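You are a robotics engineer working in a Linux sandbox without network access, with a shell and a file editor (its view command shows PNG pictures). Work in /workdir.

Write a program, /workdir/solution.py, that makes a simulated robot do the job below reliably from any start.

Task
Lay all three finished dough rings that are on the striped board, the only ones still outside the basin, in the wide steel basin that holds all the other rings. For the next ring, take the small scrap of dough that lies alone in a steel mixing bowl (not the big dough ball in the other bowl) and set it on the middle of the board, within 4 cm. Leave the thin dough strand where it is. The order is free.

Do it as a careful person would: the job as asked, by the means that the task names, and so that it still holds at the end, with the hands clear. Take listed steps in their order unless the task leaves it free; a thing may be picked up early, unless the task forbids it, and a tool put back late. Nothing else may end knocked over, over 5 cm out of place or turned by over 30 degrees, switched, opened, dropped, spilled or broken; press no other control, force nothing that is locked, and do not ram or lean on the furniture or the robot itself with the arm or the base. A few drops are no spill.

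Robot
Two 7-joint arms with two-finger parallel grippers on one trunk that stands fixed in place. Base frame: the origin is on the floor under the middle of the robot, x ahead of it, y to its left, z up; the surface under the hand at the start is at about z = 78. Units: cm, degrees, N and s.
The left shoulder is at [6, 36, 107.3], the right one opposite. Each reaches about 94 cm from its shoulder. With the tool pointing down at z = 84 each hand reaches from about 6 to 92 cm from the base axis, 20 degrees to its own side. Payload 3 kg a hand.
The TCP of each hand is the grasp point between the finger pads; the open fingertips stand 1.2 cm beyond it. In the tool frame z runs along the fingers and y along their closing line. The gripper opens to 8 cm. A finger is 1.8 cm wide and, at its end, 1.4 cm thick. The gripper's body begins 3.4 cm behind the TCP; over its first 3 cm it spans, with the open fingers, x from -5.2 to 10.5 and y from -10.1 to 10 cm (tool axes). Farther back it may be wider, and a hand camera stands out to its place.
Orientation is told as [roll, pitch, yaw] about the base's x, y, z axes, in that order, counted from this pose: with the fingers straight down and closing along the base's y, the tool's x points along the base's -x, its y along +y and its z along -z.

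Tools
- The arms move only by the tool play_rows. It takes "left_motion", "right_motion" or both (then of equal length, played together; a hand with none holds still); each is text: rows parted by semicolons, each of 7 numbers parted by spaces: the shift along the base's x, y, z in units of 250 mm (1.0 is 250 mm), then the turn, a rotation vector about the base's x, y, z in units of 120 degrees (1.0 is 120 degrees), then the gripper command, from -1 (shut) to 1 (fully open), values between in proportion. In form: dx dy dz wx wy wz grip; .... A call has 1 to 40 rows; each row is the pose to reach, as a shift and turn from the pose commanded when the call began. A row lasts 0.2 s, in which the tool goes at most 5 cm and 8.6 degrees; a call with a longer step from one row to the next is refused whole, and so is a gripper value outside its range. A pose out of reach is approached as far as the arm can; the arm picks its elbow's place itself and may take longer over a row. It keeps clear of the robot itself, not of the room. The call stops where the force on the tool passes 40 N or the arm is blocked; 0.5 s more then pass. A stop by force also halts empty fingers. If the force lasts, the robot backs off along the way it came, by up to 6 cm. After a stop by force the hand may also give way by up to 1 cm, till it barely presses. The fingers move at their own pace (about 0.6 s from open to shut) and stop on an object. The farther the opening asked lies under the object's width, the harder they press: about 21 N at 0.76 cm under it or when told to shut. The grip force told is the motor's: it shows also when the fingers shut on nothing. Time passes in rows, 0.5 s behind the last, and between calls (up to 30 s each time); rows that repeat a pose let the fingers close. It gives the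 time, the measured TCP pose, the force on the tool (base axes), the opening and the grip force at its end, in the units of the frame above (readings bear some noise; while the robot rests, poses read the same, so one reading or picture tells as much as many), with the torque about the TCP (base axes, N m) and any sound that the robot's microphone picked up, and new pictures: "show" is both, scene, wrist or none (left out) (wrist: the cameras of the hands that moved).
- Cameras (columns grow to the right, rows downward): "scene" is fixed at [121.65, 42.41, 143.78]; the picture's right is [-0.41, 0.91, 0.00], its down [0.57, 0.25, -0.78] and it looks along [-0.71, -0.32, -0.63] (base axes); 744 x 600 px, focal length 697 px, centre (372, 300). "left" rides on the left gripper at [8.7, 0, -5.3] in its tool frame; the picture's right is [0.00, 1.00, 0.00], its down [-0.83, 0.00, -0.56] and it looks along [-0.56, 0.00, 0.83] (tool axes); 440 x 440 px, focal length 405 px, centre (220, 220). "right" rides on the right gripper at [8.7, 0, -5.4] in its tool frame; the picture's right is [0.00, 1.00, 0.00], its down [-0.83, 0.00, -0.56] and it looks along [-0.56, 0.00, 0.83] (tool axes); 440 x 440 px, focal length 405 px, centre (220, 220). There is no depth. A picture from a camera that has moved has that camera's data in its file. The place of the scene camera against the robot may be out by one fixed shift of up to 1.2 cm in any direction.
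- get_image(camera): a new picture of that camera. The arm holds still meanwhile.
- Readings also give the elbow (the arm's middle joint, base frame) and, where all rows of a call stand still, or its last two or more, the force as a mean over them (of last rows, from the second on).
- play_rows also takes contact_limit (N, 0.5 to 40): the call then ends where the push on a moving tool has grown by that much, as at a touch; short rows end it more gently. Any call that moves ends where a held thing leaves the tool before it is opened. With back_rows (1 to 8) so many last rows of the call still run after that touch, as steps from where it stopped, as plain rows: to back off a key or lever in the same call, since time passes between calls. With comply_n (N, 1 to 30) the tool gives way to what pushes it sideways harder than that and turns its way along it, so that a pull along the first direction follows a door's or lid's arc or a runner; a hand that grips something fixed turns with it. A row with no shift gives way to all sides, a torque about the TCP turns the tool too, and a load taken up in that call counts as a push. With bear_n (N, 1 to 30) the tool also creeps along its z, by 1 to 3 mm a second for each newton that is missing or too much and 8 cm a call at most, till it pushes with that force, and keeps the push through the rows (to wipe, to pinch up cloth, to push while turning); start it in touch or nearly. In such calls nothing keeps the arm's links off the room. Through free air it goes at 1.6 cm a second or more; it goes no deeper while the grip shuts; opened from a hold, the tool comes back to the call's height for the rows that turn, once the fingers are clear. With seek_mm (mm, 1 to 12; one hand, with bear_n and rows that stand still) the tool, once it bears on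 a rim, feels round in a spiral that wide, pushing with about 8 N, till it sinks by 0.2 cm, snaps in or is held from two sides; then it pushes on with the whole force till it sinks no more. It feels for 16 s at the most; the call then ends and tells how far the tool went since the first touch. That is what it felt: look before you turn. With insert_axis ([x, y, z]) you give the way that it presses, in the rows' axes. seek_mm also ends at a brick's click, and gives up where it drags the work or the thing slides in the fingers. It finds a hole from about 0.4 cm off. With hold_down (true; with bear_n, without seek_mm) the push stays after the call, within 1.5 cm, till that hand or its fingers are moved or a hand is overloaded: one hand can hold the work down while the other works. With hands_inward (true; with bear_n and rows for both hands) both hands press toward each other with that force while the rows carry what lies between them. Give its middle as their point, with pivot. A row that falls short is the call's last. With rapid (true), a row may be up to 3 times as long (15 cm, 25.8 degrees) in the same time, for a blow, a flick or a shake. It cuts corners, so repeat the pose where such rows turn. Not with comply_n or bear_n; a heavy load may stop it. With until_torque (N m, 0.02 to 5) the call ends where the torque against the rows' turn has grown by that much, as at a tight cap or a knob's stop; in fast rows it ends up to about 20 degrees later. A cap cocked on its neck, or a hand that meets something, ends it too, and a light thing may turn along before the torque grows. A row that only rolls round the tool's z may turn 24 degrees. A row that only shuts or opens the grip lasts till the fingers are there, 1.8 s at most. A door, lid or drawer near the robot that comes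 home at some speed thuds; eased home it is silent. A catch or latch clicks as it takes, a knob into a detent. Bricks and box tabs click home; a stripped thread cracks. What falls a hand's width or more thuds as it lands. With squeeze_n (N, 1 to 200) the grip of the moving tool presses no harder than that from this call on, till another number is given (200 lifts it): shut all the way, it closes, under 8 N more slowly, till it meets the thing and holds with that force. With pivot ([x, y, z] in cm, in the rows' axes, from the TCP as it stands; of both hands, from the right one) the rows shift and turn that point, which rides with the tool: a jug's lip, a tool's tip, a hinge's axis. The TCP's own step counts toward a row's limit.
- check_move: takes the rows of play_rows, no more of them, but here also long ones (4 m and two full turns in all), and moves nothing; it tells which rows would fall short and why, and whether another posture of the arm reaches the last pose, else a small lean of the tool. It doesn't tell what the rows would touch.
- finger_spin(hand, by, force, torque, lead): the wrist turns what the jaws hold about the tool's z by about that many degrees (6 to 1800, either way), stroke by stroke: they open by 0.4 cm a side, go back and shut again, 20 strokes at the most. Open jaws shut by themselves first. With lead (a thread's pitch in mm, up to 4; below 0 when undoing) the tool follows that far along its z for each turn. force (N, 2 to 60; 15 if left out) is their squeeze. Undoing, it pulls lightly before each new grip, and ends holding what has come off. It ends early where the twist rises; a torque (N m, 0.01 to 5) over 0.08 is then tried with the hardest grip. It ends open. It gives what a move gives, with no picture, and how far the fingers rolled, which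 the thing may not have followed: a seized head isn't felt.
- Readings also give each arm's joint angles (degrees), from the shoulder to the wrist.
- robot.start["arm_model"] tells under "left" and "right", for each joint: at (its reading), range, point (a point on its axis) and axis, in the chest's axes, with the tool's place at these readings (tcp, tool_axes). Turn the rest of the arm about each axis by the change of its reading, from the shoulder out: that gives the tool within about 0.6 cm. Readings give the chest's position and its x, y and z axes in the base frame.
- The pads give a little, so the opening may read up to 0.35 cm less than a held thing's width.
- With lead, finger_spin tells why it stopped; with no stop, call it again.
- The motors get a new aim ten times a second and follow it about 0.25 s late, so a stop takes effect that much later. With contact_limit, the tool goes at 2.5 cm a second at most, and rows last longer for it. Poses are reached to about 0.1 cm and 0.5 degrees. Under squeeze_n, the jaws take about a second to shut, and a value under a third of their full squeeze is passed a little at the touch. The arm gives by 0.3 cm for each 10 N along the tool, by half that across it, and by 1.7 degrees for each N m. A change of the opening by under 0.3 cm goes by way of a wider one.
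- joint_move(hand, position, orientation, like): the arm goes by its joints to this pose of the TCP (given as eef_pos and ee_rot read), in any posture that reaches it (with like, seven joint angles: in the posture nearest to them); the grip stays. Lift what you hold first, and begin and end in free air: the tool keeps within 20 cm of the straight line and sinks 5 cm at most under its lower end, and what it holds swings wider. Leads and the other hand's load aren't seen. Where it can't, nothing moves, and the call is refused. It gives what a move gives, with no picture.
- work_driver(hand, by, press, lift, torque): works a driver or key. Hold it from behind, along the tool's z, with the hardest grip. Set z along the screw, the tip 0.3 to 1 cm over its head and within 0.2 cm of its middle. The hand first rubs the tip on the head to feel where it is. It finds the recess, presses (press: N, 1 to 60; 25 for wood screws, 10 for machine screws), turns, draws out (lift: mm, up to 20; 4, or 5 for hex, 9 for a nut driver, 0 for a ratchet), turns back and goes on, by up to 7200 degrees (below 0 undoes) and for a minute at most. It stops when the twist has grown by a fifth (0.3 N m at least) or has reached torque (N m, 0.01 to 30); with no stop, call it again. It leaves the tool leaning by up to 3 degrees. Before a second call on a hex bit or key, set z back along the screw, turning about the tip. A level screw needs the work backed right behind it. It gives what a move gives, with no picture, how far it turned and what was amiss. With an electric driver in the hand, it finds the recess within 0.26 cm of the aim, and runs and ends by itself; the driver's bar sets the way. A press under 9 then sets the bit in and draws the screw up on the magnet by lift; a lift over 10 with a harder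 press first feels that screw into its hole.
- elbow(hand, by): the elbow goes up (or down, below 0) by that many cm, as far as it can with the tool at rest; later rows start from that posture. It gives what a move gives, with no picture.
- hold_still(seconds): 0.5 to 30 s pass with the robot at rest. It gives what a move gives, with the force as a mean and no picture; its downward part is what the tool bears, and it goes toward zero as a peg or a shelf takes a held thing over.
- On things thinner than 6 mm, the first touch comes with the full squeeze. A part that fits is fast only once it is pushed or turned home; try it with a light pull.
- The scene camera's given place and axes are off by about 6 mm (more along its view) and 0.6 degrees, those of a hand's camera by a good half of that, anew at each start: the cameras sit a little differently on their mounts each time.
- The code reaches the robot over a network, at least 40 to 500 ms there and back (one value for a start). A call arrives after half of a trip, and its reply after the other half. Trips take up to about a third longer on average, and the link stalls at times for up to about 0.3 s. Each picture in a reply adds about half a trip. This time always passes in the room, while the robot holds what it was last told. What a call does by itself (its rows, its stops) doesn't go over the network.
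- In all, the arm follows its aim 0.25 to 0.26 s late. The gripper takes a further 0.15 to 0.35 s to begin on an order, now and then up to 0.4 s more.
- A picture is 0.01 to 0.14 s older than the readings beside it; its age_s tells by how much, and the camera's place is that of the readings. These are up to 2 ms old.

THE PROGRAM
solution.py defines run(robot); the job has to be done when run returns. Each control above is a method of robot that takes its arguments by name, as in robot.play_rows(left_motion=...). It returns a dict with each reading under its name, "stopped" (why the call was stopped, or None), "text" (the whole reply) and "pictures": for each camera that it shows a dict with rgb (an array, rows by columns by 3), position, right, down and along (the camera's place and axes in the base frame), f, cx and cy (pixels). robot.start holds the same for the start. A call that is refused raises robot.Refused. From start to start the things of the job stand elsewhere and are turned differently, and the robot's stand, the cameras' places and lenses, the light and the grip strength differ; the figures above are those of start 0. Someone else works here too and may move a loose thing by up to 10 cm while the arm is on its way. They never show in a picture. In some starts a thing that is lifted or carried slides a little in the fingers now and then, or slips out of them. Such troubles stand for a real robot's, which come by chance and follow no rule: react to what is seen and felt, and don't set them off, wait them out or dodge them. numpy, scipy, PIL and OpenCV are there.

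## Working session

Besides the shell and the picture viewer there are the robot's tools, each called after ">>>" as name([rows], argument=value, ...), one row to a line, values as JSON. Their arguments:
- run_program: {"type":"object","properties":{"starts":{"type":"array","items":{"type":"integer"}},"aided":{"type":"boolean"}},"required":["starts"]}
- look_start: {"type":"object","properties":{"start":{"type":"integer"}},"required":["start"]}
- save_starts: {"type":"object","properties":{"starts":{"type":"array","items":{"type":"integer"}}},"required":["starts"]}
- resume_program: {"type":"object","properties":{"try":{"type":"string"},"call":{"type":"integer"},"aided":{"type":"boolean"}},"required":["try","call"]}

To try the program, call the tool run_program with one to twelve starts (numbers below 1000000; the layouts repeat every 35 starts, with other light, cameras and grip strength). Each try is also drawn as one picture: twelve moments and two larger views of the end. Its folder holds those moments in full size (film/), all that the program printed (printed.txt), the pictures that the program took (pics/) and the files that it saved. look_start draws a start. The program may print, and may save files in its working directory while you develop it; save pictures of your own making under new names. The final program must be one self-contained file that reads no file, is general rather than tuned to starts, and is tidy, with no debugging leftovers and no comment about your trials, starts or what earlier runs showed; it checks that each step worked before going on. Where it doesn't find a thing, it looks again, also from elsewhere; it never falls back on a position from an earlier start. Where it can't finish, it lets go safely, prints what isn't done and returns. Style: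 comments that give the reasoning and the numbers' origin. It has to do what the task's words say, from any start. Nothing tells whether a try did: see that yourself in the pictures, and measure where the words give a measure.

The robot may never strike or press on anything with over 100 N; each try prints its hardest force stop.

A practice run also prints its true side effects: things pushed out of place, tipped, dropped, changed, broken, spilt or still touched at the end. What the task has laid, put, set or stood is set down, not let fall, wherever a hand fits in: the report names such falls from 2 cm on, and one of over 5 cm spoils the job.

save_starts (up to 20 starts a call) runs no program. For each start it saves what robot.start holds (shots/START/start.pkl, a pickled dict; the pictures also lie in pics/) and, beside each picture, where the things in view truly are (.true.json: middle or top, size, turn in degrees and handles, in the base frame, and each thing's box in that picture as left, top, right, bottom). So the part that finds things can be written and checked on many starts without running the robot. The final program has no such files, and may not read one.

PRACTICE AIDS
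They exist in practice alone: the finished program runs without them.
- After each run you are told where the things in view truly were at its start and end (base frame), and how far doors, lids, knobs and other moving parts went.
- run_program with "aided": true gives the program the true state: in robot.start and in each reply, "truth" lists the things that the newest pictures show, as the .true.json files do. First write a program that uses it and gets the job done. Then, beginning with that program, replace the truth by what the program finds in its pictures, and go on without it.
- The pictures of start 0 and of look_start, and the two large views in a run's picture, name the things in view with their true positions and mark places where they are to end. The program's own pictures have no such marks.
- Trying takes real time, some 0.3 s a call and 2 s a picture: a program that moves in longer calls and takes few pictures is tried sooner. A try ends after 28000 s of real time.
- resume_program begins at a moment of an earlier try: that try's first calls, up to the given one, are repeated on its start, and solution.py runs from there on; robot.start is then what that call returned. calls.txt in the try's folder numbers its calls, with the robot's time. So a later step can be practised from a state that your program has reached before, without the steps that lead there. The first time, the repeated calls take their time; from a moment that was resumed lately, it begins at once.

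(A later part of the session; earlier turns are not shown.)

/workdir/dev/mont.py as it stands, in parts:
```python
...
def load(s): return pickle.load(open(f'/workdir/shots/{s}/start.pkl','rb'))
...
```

View /workdir/dev/m_left_0.png

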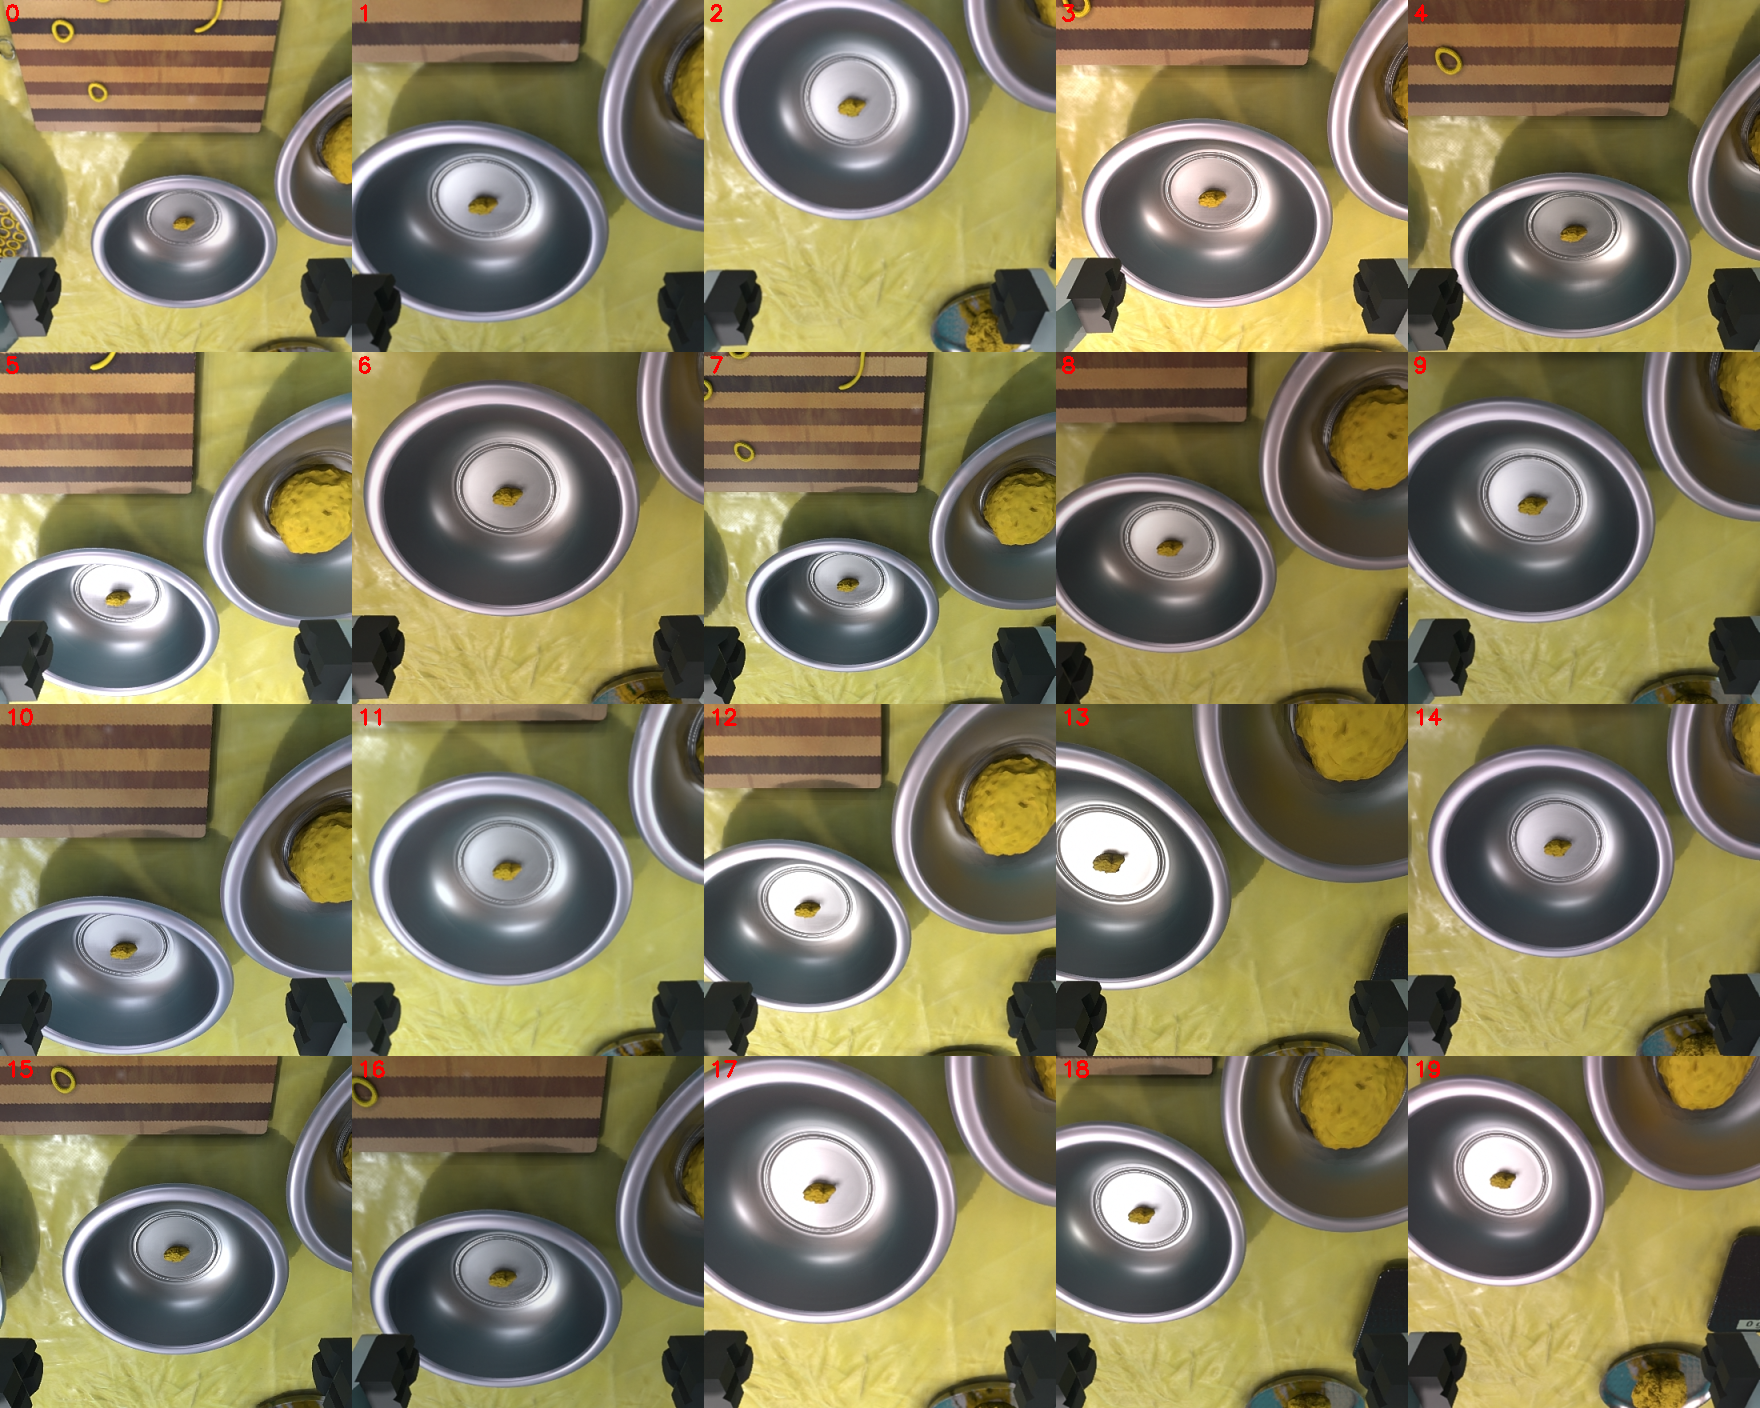

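```bash
cd /workdir; python3 - <<'E'
import json,pickle,numpy as np,cv2
for t in json.load(open('shots/3/pics/000_scene.true.json'))['things']:
    if t['name'] in('steel mixing bowl','dough ball'): print(t)
for s in range(0,40,3):
    d=pickle.load(open(f'shots/{s}/start.pkl','rb'))
    print(s,{c:(np.round(p['position'],1).tolist(),p['f'],p['rgb'].shape[:2],p['cx'],p['cy']) for c,p in d['pictures'].items() if c=='scene'}, [ (np.round(d['pictures'][h]['position']-d[h+'_eef_pos'],2).tolist(),d['pictures'][h]['f'],np.round(d['pictures'][h]['along'],3).tolist()) for h in('left','right')])
def ortho(p,z,x0,x1,y0,y1,k):
    xs=np.arange(x0,x1,1/k); ys=np.arange(y0,y1,1/k)
    X,Y=np.meshgrid(xs,ys,indexing='ij')
    P=np.stack([X,Y,np.full_like(X,z)],-1)-p['position']
    w=P@p['along']; u=p['cx']+p['f']*(P@p['right'])/w; v=p['cy']+p['f']*(P@p['down'])/w
    return cv2.remap(p['rgb'],(u-.5).astype('f4'),(v-.5).astype('f4'),cv2.INTER_LINEAR)
d=pickle.load(open('shots/2/start.pkl','rb'))
rows=[]
for c in('scene','left'):
    rows.append(np.hstack([ortho(d['pictures'][c],z,55,87,2,34,12) for z in (78.3,85,87,89)]))
cv2.imwrite('dev/t.png',np.vstack(rows)[:,:,::-1])
E
```

```text
{'name': 'steel mixing bowl', 'centre': [71.0, 23.0, 82.1], 'size': [27.1, 27.1, 8.2], 'yaw': 90.0, 'tilt': 0, 'foot_top_z': [78.0, 86.2], 'box': [391, 311, 589, 491]}
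{'name': 'steel mixing bowl', 'centre': [56.0, 47.5, 82.1], 'size': [27.1, 27.1, 8.2], 'yaw': 90.0, 'tilt': 0, 'foot_top_z': [78.0, 86.2], 'box': [565, 253, 744, 408]}
{'name': 'dough ball', 'centre': [56.5, 47.0, 80.5], 'corners': [[52.3, 43.6, 80.0], [58.8, 42.9, 79.9], [61.1, 49.5, 80.7], [53.4, 51.3, 79.3]], 'top_z': 83.1, 'box': [607, 314, 675, 379]}
0 {'scene': ([121.6, 42.4, 143.8], 697.3, (600, 744), 372.0, 300.0)} [([-8.68, 0.04, 5.28], 405.3, [0.56, -0.001, -0.828]), ([-8.72, 0.02, 5.31], 405.3, [0.56, -0.001, -0.828])]
3 {'scene': ([110.9, 10.1, 163.8], 615.0, (600, 744), 372.0, 300.0)} [([-8.64, -0.03, 5.18], 405.3, [0.562, -0.001, -0.827]), ([-8.23, -0.06, 4.73], 405.3, [0.562, -0.001, -0.827])]
6 {'scene': ([130.7, 2.2, 139.6], 769.8, (600, 744), 372.0, 300.0)} [([-8.71, 0.04, 5.29], 405.3, [0.564, 0.0, -0.826]), ([-8.75, -0.05, 5.29], 405.3, [0.564, 0.0, -0.826])]
9 {'scene': ([122.3, -20.8, 145.6], 644.0, (600, 744), 372.0, 300.0)} [([-8.65, -0.04, 5.3], 405.3, [0.563, 0.0, -0.827]), ([-8.62, -0.06, 5.28], 405.3, [0.563, 0.0, -0.826])]
12 {'scene': ([147.4, -14.3, 173.9], 824.2, (600, 744), 372.0, 300.0)} [([-8.7, -0.02, 5.26], 405.3, [0.561, 0.001, -0.828]), ([-8.63, -0.08, 5.28], 405.3, [0.561, 0.001, -0.828])]
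15 {'scene': ([149.4, -13.8, 174.0], 824.2, (600, 744), 372.0, 300.0)} [([-8.68, -0.04, 5.29], 405.3, [0.562, 0.001, -0.827]), ([-8.67, -0.03, 5.3], 405.3, [0.562, 0.001, -0.827])]
18 {'scene': ([113.7, 4.4, 162.3], 638.4, (600, 744), 372.0, 300.0)} [([-8.64, -0.02, 5.28], 405.3, [0.562, 0.001, -0.828]), ([-8.69, 0.07, 5.3], 405.3, [0.562, 0.001, -0.827])]
21 {'scene': ([126.2, -18.3, 145.2], 816.8, (600, 744), 372.0, 300.0)} [([-8.65, -0.04, 5.27], 405.3, [0.561, 0.0, -0.828]), ([-8.63, 0.01, 5.29], 405.3, [0.562, 0.0, -0.827])]
24 {'scene': ([115.8, 8.7, 159.4], 635.0, (600, 744), 372.0, 300.0)} [([-8.63, 0.01, 5.29], 405.3, [0.562, -0.001, -0.827]), ([-8.67, 0.06, 5.3], 405.3, [0.562, -0.001, -0.827])]
27 {'scene': ([106.6, 1.4, 167.8], 615.3, (600, 744), 372.0, 300.0)} [([-8.68, 0.0, 5.25], 405.3, [0.561, -0.001, -0.828]), ([-8.68, -0.06, 5.29], 405.3, [0.561, -0.001, -0.828])]
30 {'scene': ([93.8, 38.6, 167.4], 705.7, (600, 744), 372.0, 300.0)} [([-8.67, 0.03, 5.27], 405.3, [0.562, 0.001, -0.827]), ([-8.73, -0.01, 5.25], 405.3, [0.562, 0.001, -0.827])]
33 {'scene': ([44.9, 77.1, 142.5], 559.8, (600, 744), 372.0, 300.0)} [([-8.64, -0.02, 5.29], 405.3, [0.562, 0.001, -0.827]), ([-8.64, 0.03, 5.3], 405.3, [0.562, 0.001, -0.827])]
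36 {'scene': ([129.8, 2.9, 141.5], 785.3, (600, 744), 372.0, 300.0)} [([-8.62, 0.01, 5.3], 405.3, [0.563, 0.001, -0.826]), ([-8.67, 0.05, 5.27], 405.3, [0.563, 0.001, -0.826])]
39 {'scene': ([102.2, 52.5, 158.0], 643.7, (600, 744), 372.0, 300.0)} [([-8.63, 0.03, 5.29], 405.3, [0.562, 0.0, -0.827]), ([-8.71, 0.0, 5.29], 405.3, [0.562, 0.0, -0.827])]
```

View /workdir/dev/t.png

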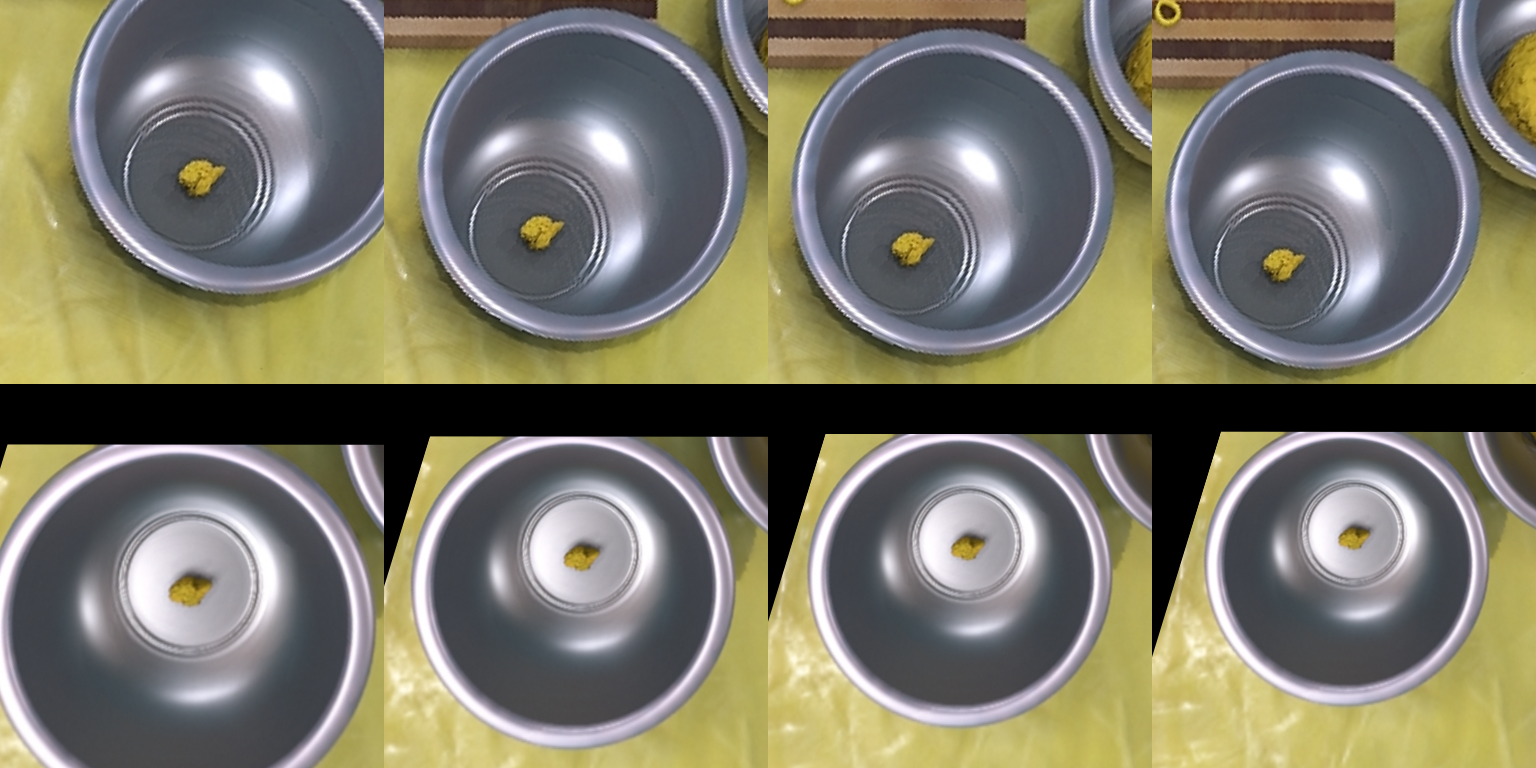

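```bash
cd /workdir; cat > dev/base.py <<'E'
import numpy as np, cv2, pickle
from scipy.spatial.transform import Rotation as Rot

def rpy(r=0,p=0,y=0): return Rot.from_euler('xyz',[r,p,y],degrees=True)
class Arm:
    def __init__(s,robot,name,st):
        s.robot,s.name,s.st=robot,name,st; s.grip=1.0
    @property
    def pos(s): return np.array(s.st['last'][s.name+'_eef_pos'])
    @property
    def rot(s): return rpy(*s.st['last'][s.name+'_ee_rot'])
    def rows(s,pos,rot,grip,step,hold=0):
        d=np.array(pos,float)-s.pos; w=(rot*s.rot.inv()).as_rotvec(degrees=True)
        n=int(max(1,np.ceil(np.linalg.norm(d)/step),np.ceil(np.linalg.norm(w)/8)))
        fr=[(i+1)/n for i in range(n)]+[1]*hold
        return '; '.join(' '.join(f'{v:.5f}' for v in [*(d*f/25),*(w*f/120),grip]) for f in fr)
    def go(s,pos=None,rot=None,opening=None,step=4,hold=0,tag='',**kw):
        if opening is not None: s.grip=opening/4-1
        pos=s.pos if pos is None else pos; rot=s.rot if rot is None else rot
        r=s.robot.play_rows(**{s.name+'_motion':s.rows(pos,rot,s.grip,step,hold)},**kw)
        s.st['last']=r; n=s.name
        print(tag,n,'t',r['clock'],'aim',np.round(pos,2),'at',r[n+'_eef_pos'],r[n+'_ee_rot'],'F',r[n+'_contact_force'],'T',r[n+'_wrist_torque'],'op',r[n+'_opening'],r[n+'_gripper_force'],'stop',r['stopped'])
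        return r
E
cat dev/base.py > solution.py; cat >> solution.py <<'E'
def run(robot):
    st={'last':robot.start}
    L,R=Arm(robot,'left',st),Arm(robot,'right',st)
    T=robot.start['truth']
    print(type(T), str(T)[:300])
    if isinstance(T,dict): T=[t for v in T.values() for t in (v['things'] if isinstance(v,dict) else v)]
    scrap=np.array([t for t in T if t['name']=='dough scrap'][0]['centre'])
    rings=[np.array(t['centre']) for t in T if t['name']=='dough ring' and t['centre'][2]>79.5][:3]
    basin=np.array([t for t in T if t['name']=='wide steel basin'][0]['centre'])
    board=np.array([t for t in T if t['name']=='striped board' and 'top' in t][0]['top'])
    R.go([45,-30,110])
    L.go([*scrap[:2],92],rpy(),show='wrist')
    L.go([*scrap[:2],86],rpy(),opening=5,show='both')
    r=L.go([*scrap[:2],79],step=1,contact_limit=3,show='both'); print(r['text'])
    L.go(L.pos+[0,0,.2])
    r=L.go(opening=0,hold=3,squeeze_n=6,show='wrist'); print(r['text'])
    L.go([*scrap[:2],90],show='wrist')
    L.go([*board[:2],90]); L.go([*board[:2],83],show='wrist')
    r=L.go([*board[:2],80],step=1,contact_limit=2,show='wrist'); print(r['text'])
    L.go(opening=5,hold=2); L.go([*board[:2],92],show='both')
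    L.go([45,45,108])
    for i,g in enumerate(rings):
        R.go([*g[:2],92],rpy(),opening=5,show='wrist' if i==0 else 'none')
        R.go([*g[:2],83],show='wrist')
        r=R.go([*g[:2],80],step=1,contact_limit=2,show='wrist'); print(r['text'])
        R.go(R.pos+[0,0,.15])
        r=R.go(opening=0,hold=3,squeeze_n=[3,8,200][i],show='wrist'); print(r['text'])
        R.go([*g[:2],90],show='wrist')
        p=basin[:2]+[-3,4*(i-1)]
        R.go([*p,90],show='wrist')
        R.go([*p,82])
        r=R.go([*p,79],step=1,contact_limit=2,show='wrist')
        R.go(opening=4,hold=2); R.go([*p,92],show='wrist')
E
```

```text
(no output)
```

>>> run_program(starts=[0], aided=true)

```text
start 0: the program ran to its end; ended at 109 s after 46 calls; force stops 0; side effects: ring is still touched; picture: runs/003_start0/film.png
truly, at the start (base frame, cm): dough scrap middle [71.2, 33.1, 79.2]; striped board top [44.0, 28.0, 79.6], turned 90.0 degrees; dough ring middle [42.0, 19.0, 79.8]; basin top [68.7, -7.5, 78.4], turned 90.0 degrees; dough ring middle [49.0, 22.0, 79.8]; dough ring middle [38.0, 24.0, 79.8]; hanging ring middle [44.3, 11.5, 78.5], turned to -0.4 degrees (shut -1.0, open 100.0); dough strand middle [38.9, 37.0, 79.8]; striped board middle [44.0, 27.7, 78.8], turned 90.0 degrees; wide steel basin middle [68.7, -7.5, 82.0], turned 90.0 degrees; dough ring middle [66.7, -16.4, 78.6]; dough ring middle [67.7, 6.4, 78.6]; dough ring middle [68.8, 4.1, 78.6]; dough ring middle [66.1, -18.8, 78.6]; dough ring middle [70.1, 6.0, 78.6]; dough ring middle [66.6, -21.3, 78.6]
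truly, at the end (base frame, cm): dough scrap middle [44.2, 28.0, 80.9]; striped board top [44.0, 28.0, 79.6], turned 90.0 degrees; dough ring middle [40.6, 19.2, 79.9]; basin top [68.7, -7.5, 78.4], turned 90.0 degrees; dough ring middle [67.0, -6.4, 92.1]; dough ring middle [65.7, -3.7, 78.8]; wide steel basin middle [68.7, -7.5, 82.0], turned 90.0 degrees; dough ring middle [68.8, 4.1, 78.6]; dough ring middle [71.7, 4.0, 78.6]; dough ring middle [67.7, 6.4, 78.6]; dough ring middle [73.9, 2.6, 78.6]; dough ring middle [70.1, 6.0, 78.6]; dough ring middle [75.9, 1.1, 78.6]; dough ring middle [72.6, 6.1, 78.6]; dough ring middle [74.9, 5.2, 78.6]; dough ring middle [78.1, -0.1, 78.6]
truly, parts that move: hanging ring turns from -1 (shut) to 100 (open) degrees: -0.4 at the start, -0.4 to -0.2 on the way, -0.4 at the end
 -10.1, 42.0, 67.8]
right_elbow: [21.35, -13.14, 124.87]
right joints allow a turn about the tool's z of: [80.0, -300.0]
chest position: [0.02, -0.01, 107.29]
chest axes: [[1.0, 0.0, 0.0], [0.0, 1.0, 0.0], [0.0, 0.0, 1.0]]
stopped in row 4 (right hand): the force on the tool changed by as much as was asked; the commanded pose now lies on the row's line, as far along as the tool got
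 right t 93.4 aim [38.04 23.78 80.97] at [38.0, 23.8, 80.96] [-0.1, 0.1, 0.0] F [1.2, 0.0, -0.2] T [0.02, -0.01, -0.02] op 5.0 0.1 stop None
 right t 96.1 aim [38.   23.8  80.96] at [38.03, 23.81, 81.03] [-0.1, 0.0, 0.0] F [-0.9, -0.2, 2.7] T [-0.02, -0.03, 0.0] op 0.01 20.0 stop None
clock: 96.1
left_eef_pos: [44.76, 44.94, 107.89]
left_ee_rot: [0.0, -0.1, 0.1]
left_contact_force: [-0.4, 0.3, -0.3]
left_mean force: [0.01, 0.0, 0.07]
left_wrist_torque: [0.01, -0.02, 0.0]
left_opening: 5.04
left_gripper_force: 0.1
left_joint angles: [-3.8, -27.1, -8.5, 144.6, -4.4, 62.1, -9.3]
left_elbow: [-1.11, 36.6, 138.96]
right_eef_pos: [38.03, 23.81, 81.03]
right_ee_rot: [-0.1, 0.0, 0.0]
right_contact_force: [-0.9, -0.2, 2.7]
right_mean force: [-0.06, 0.08, 1.52]
right_wrist_torque: [-0.02, -0.03, 0.0]
right_opening: 0.01
right_gripper_force: 20.0
right_joint angles: [53.1, 43.1, 9.9, 95.8, -10.1, 42.2, 67.8]
right_elbow: [21.39, -13.16, 124.81]
right joints allow a turn about the tool's z of: [80.0, -300.0]
chest position: [0.02, -0.01, 107.29]
chest axes: [[1.0, 0.0, 0.0], [0.0, 1.0, 0.0], [0.0, 0.0, 1.0]]
 right t 97.8 aim [38. 24. 90.] at [37.93, 24.12, 89.98] [-0.1, 0.1, -0.1] F [0.8, 0.2, -0.8] T [-0.03, 0.0, -0.01] op 0.0 19.7 stop None
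 right t 100.8 aim [65.7 -3.5 90. ] at [65.57, -3.48, 90.16] [0.0, 0.2, 0.1] F [-0.1, 0.5, 0.0] T [-0.03, 0.0, 0.0] op 0.0 20.3 stop None
 right t 102.5 aim [65.7 -3.5 82. ] at [65.97, -3.6, 81.89] [-0.1, 0.0, 0.0] F [-0.2, -0.1, 0.8] T [-0.01, -0.02, -0.04] op 0.0 20.0 stop None
 right t 104.6 aim [65.7 -3.5 79. ] at [65.77, -3.52, 79.9] [-0.1, 0.0, 0.0] F [-0.5, 0.3, 0.3] T [-0.02, -0.03, 0.01] op 0.0 20.1 stop stopped in row 3 (right hand): the force on the tool changed by as much as was asked; the commanded pose now lies on the row's line, as far along as the tool got
 right t 106.9 aim [65.77 -3.52 79.9 ] at [65.76, -3.52, 79.89] [-0.1, 0.0, 0.0] F [-0.4, 0.1, -0.4] T [-0.02, 0.0, 0.03] op 4.04 0.1 stop None
 right t 108.5 aim [65.7 -3.5 92. ] at [65.73, -3.51, 92.02] [-0.1, 0.0, 0.0] F [-0.2, 0.2, 0.2] T [0.05, 0.02, 0.01] op 4.04 0.0 stop None
```

```bash
cd /workdir; ls runs/003_start0 runs/003_start0/pics; grep -E "^ (left|right) t" runs/003_start0/printed.txt | cut -c1-210; cat runs/003_start0/calls.txt | head -8 | cut -c1-200
```

```text
runs/003_start0:
calls.txt
film
film.png
pics
printed.txt
solution.py

runs/003_start0/pics:
000_left.json
000_left.png
000_right.json
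000_right.png
000_scene.json
000_scene.png
002_left.json
002_left.png
003_left.json
003_left.png
003_scene.json
003_scene.png
004_left.json
004_left.png
004_scene.json
004_scene.png
006_left.json
006_left.png
008_left.json
008_left.png
010_left.json
010_left.png
012_left.json
012_left.png
014_left.json
014_left.png
014_scene.json
014_scene.png
016_right.json
016_right.png
018_right.json
018_right.png
019_right.json
019_right.png
022_right.json
022_right.png
023_right.json
023_right.png
025_right.json
025_right.png
027_right.json
027_right.png
030_right.json
030_right.png
033_right.json
033_right.png
034_right.json
034_right.png
036_right.json
036_right.png
038_right.json
038_right.png
039_right.json
039_right.png
042_right.json
042_right.png
044_right.json
044_right.png
047_right.json
047_right.png
048_right.json
048_right.png
051_right.json
051_right.png
052_right.json
052_right.png
054_right.json
054_right.png
056_right.json
056_right.png
059_right.json
059_right.png
 right t 2.1 aim [ 45 -30 110] at [44.87, -29.95, 110.17] [0.2, 0.0, 0.1] F [-0.3, 0.5, 0.3] T [-0.05, -0.01, 0.01] op 7.99 0.1 stop None
 left t 4.8 aim [71.2 33.1 92. ] at [71.21, 33.04, 92.03] [0.0, 0.2, 0.0] F [0.0, -0.1, 0.6] T [0.0, -0.03, -0.03] op 8.03 0.1 stop None
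 left t 6.8 aim [71.2 33.1 86. ] at [71.26, 33.07, 85.93] [0.0, 0.0, 0.0] F [0.4, -0.2, -0.6] T [-0.01, 0.02, 0.03] op 5.02 0.1 stop None
 left t 11.1 aim [71.2 33.1 79. ] at [71.2, 33.21, 79.61] [0.0, 0.0, 0.0] F [0.6, -0.7, -0.2] T [0.01, -0.01, -0.01] op 5.02 0.1 stop stopped in row 7 (left hand): the force on the tool changed by as much as wa
 left t 12.6 aim [71.2  33.21 79.81] at [71.15, 33.19, 79.85] [0.0, 0.0, 0.0] F [0.7, -0.1, 0.6] T [0.01, 0.02, 0.04] op 5.02 0.1 stop None
 left t 17.4 aim [71.15 33.19 79.85] at [71.15, 33.26, 79.86] [0.0, 0.0, 0.0] F [-0.9, 0.8, 1.7] T [0.01, 0.01, 0.02] op 1.23 4.6 stop None
 left t 19.1 aim [71.2 33.1 90. ] at [71.27, 33.2, 90.01] [0.0, 0.0, 0.0] F [-0.4, -0.1, -1.1] T [0.0, 0.02, 0.0] op 0.99 4.4 stop None
 left t 22.4 aim [44. 28. 90.] at [43.98, 27.87, 89.88] [0.0, -0.1, 0.1] F [0.1, 0.5, -0.4] T [0.04, 0.0, -0.01] op 0.66 7.5 stop None
 left t 23.7 aim [44. 28. 83.] at [44.0, 27.96, 83.09] [0.1, -0.1, 0.0] F [0.0, -0.7, 0.4] T [0.01, -0.01, -0.02] op 0.63 6.7 stop None
 left t 25.8 aim [44. 28. 80.] at [44.1, 28.0, 81.48] [0.0, -0.1, 0.0] F [-0.7, 1.0, 0.3] T [0.0, 0.01, -0.01] op 0.62 7.3 stop stopped in row 4 (left hand): the force on the tool changed by as much as was aske
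 left t 28.7 aim [44.1  28.   81.48] at [43.99, 27.94, 81.5] [0.1, -0.1, 0.1] F [0.4, -0.7, -0.3] T [-0.01, -0.02, 0.02] op 5.04 0.0 stop None
 left t 30.2 aim [44. 28. 92.] at [44.1, 27.98, 92.11] [0.0, -0.3, 0.0] F [-0.7, -0.2, -0.9] T [-0.02, 0.0, -0.03] op 5.04 0.1 stop None
 left t 32.6 aim [ 45  45 108] at [44.76, 44.97, 107.9] [-0.1, -0.2, 0.0] F [0.8, -0.7, -0.2] T [0.0, -0.01, -0.02] op 5.04 0.1 stop None
 right t 37.1 aim [42. 19. 92.] at [41.95, 18.87, 92.04] [0.0, 0.0, 0.0] F [0.7, -0.1, 0.3] T [0.04, 0.03, -0.04] op 4.99 0.2 stop None
 right t 38.9 aim [42. 19. 83.] at [41.99, 19.21, 82.92] [0.0, 0.0, 0.0] F [0.4, 0.5, -0.7] T [0.01, 0.01, 0.01] op 4.99 0.1 stop None
 right t 41.3 aim [42. 19. 80.] at [42.11, 18.92, 80.83] [0.0, 0.0, 0.0] F [-0.2, 0.8, 1.1] T [0.0, -0.01, 0.0] op 4.99 0.1 stop stopped in row 3 (right hand): the force on the tool changed by as much as was as
 right t 43.3 aim [42.11 18.92 80.98] at [42.08, 19.0, 80.92] [0.0, 0.0, 0.0] F [0.5, 1.0, -0.1] T [0.0, 0.02, -0.01] op 4.99 0.2 stop None
 right t 48.3 aim [42.08 19.   80.92] at [42.08, 19.0, 80.96] [0.0, 0.0, 0.0] F [0.6, 0.3, 1.9] T [-0.03, -0.01, -0.01] op 0.19 8.3 stop None
 right t 50.1 aim [42. 19. 90.] at [42.07, 19.18, 89.96] [0.0, 0.0, 0.0] F [0.5, 0.0, -0.3] T [0.01, -0.01, 0.02] op 0.16 8.2 stop None
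 right t 53.1 aim [ 65.7 -11.5  90. ] at [65.55, -11.71, 89.82] [0.1, 0.1, 0.1] F [0.4, 0.6, 0.1] T [0.01, 0.02, 0.01] op 0.17 7.8 stop None
 right t 54.6 aim [ 65.7 -11.5  82. ] at [65.85, -11.47, 82.14] [0.0, 0.0, 0.0] F [0.5, -0.2, 0.3] T [0.0, -0.02, -0.03] op 0.17 7.4 stop None
 right t 56.9 aim [ 65.7 -11.5  79. ] at [65.65, -11.57, 79.85] [0.0, 0.0, 0.0] F [-0.3, -0.3, 0.5] T [0.04, -0.06, -0.01] op 0.14 7.8 stop stopped in row 4 (right hand): the force on the tool changed by as muc
 right t 58.9 aim [ 65.65 -11.57  79.85] at [65.66, -11.57, 79.85] [0.0, 0.0, 0.0] F [-0.2, -1.0, -0.7] T [-0.01, 0.0, 0.02] op 4.04 0.1 stop None
 right t 60.6 aim [ 65.7 -11.5  92. ] at [65.61, -11.67, 92.0] [0.0, 0.0, 0.0] F [-0.2, 0.1, -0.2] T [0.03, -0.02, -0.01] op 4.04 0.1 stop None
 right t 63.7 aim [49. 22. 92.] at [49.18, 22.09, 92.17] [-0.2, -0.1, -0.1] F [1.4, 0.0, 0.8] T [0.01, 0.01, 0.03] op 5.05 0.1 stop None
 right t 65.2 aim [49. 22. 83.] at [48.98, 21.98, 82.76] [0.0, 0.0, 0.0] F [-1.0, -0.7, -0.3] T [0.01, -0.02, 0.02] op 5.05 0.1 stop None
 right t 67.5 aim [49. 22. 80.] at [48.95, 21.98, 80.83] [0.0, 0.0, 0.0] F [0.4, -0.7, -0.9] T [0.01, -0.02, -0.03] op 5.05 0.0 stop stopped in row 3 (right hand): the force on the tool changed by as much as wa
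 right t 68.7 aim [48.95 21.98 80.98] at [48.96, 21.99, 80.91] [0.0, 0.0, 0.0] F [0.6, -0.6, -0.1] T [-0.01, 0.02, -0.02] op 5.05 0.1 stop None
 right t 73.0 aim [48.96 21.99 80.91] at [48.97, 22.03, 81.09] [0.1, -0.1, 0.0] F [0.1, 0.8, 2.6] T [-0.01, -0.01, -0.01] op 0.12 7.5 stop None
 right t 74.7 aim [49. 22. 90.] at [48.84, 22.21, 89.87] [0.1, 0.0, 0.0] F [0.3, -0.3, 0.3] T [-0.01, 0.01, 0.01] op 0.1 7.5 stop None
 right t 77.6 aim [65.7 -7.5 90. ] at [65.83, -7.49, 90.29] [0.2, 0.0, 0.1] F [-0.7, 1.6, 0.0] T [-0.05, -0.02, 0.01] op 0.1 7.3 stop None
 right t 79.3 aim [65.7 -7.5 82. ] at [65.67, -7.48, 81.82] [0.0, -0.1, 0.0] F [-0.6, 0.1, 0.8] T [0.02, 0.01, -0.02] op 0.1 7.4 stop None
 right t 81.3 aim [65.7 -7.5 79. ] at [65.61, -7.56, 80.05] [0.0, 0.0, 0.0] F [0.7, -0.6, -0.2] T [-0.01, -0.01, -0.02] op 0.09 6.8 stop stopped in row 3 (right hand): the force on the tool changed by as much a
 right t 83.5 aim [65.61 -7.56 80.05] at [65.62, -7.55, 80.06] [0.1, 0.0, 0.0] F [0.5, -0.5, -0.1] T [0.0, 0.0, 0.01] op 4.02 0.0 stop None
 right t 85.0 aim [65.7 -7.5 92. ] at [65.75, -7.48, 92.01] [0.1, -0.1, 0.0] F [1.1, 0.2, -0.2] T [0.02, 0.03, 0.0] op 4.02 0.0 stop None
 right t 88.3 aim [38. 24. 92.] at [38.02, 24.13, 91.9] [-0.1, -0.1, -0.1] F [0.7, -0.5, -0.6] T [0.02, -0.02, -0.03] op 5.0 0.1 stop None
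 right t 89.8 aim [38. 24. 83.] at [38.02, 24.01, 83.21] [-0.1, 0.1, 0.0] F [-0.2, -0.3, -0.2] T [0.01, -0.01, 0.03] op 5.0 0.0 stop None
 right t 92.2 aim [38. 24. 80.] at [38.04, 23.78, 80.82] [-0.1, 0.0, 0.0] F [1.0, -0.5, 0.1] T [0.01, 0.01, 0.01] op 5.0 0.1 stop stopped in row 4 (right hand): the force on the tool changed by as much as was a
 right t 93.4 aim [38.04 23.78 80.97] at [38.0, 23.8, 80.96] [-0.1, 0.1, 0.0] F [1.2, 0.0, -0.2] T [0.02, -0.01, -0.02] op 5.0 0.1 stop None
 right t 96.1 aim [38.   23.8  80.96] at [38.03, 23.81, 81.03] [-0.1, 0.0, 0.0] F [-0.9, -0.2, 2.7] T [-0.02, -0.03, 0.0] op 0.01 20.0 stop None
 right t 97.8 aim [38. 24. 90.] at [37.93, 24.12, 89.98] [-0.1, 0.1, -0.1] F [0.8, 0.2, -0.8] T [-0.03, 0.0, -0.01] op 0.0 19.7 stop None
 right t 100.8 aim [65.7 -3.5 90. ] at [65.57, -3.48, 90.16] [0.0, 0.2, 0.1] F [-0.1, 0.5, 0.0] T [-0.03, 0.0, 0.0] op 0.0 20.3 stop None
 right t 102.5 aim [65.7 -3.5 82. ] at [65.97, -3.6, 81.89] [-0.1, 0.0, 0.0] F [-0.2, -0.1, 0.8] T [-0.01, -0.02, -0.04] op 0.0 20.0 stop None
 right t 104.6 aim [65.7 -3.5 79. ] at [65.77, -3.52, 79.9] [-0.1, 0.0, 0.0] F [-0.5, 0.3, 0.3] T [-0.02, -0.03, 0.01] op 0.0 20.1 stop stopped in row 3 (right hand): the force on the tool changed by as much as
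 right t 106.9 aim [65.77 -3.52 79.9 ] at [65.76, -3.52, 79.89] [-0.1, 0.0, 0.0] F [-0.4, 0.1, -0.4] T [-0.02, 0.0, 0.03] op 4.04 0.1 stop None
 right t 108.5 aim [65.7 -3.5 92. ] at [65.73, -3.51, 92.02] [-0.1, 0.0, 0.0] F [-0.2, 0.2, 0.2] T [0.05, 0.02, 0.01] op 4.04 0.0 stop None
1 2.1 s play_rows
2 4.8 s play_rows
3 6.8 s play_rows
4 11.1 s play_rows
5 12.6 s play_rows
6 17.4 s play_rows
7 19.1 s play_rows
8 22.4 s play_rows
```

View /workdir/runs/003_start0/film.png

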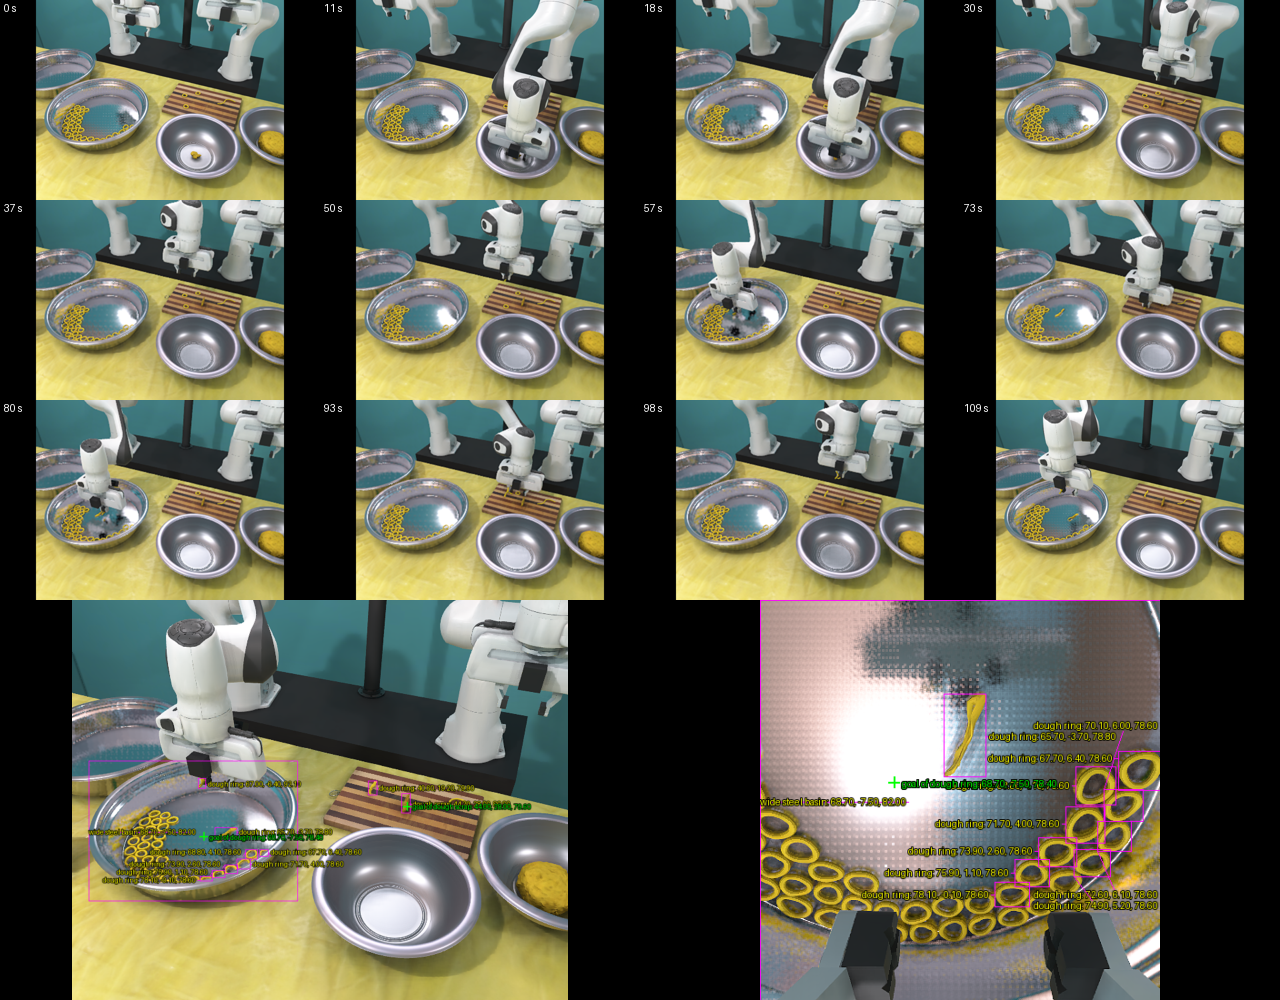

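```bash
cd /workdir; cat > dev/sheet.py <<'E'
import sys,glob,cv2,numpy as np,os
d=sys.argv[1]; pat=sys.argv[2] if len(sys.argv)>2 else 'left,right'; n=int(sys.argv[3]) if len(sys.argv)>3 else 6; sz=int(sys.argv[4]) if len(sys.argv)>4 else 300
lo=int(sys.argv[5]) if len(sys.argv)>5 else 1; hi=int(sys.argv[6]) if len(sys.argv)>6 else 9999
fs=sorted(f for f in glob.glob(d+'/pics/*.png') if any(p in os.path.basename(f) for p in pat.split(',')) and lo<=int(os.path.basename(f).split('_')[0])<=hi)
ims=[]
for f in fs:
    im=cv2.imread(f); im=cv2.resize(im,(sz,int(sz*im.shape[0]/im.shape[1])),interpolation=cv2.INTER_AREA); im=cv2.copyMakeBorder(im,0,sz-im.shape[0],0,0,0) if 'left' in pat or 'right' in pat else im
    cv2.putText(im,os.path.basename(f)[:-4],(3,14),0,0.5,(0,0,255),1); ims.append(im)
while len(ims)%n: ims.append(ims[0]*0)
cv2.imwrite('/workdir/dev/t.png',np.vstack([np.hstack(ims[i:i+n]) for i in range(0,len(ims),n)]))
E
python3 dev/sheet.py runs/003_start0 left,right 6 300 1 48
```

```text
(no output)
```

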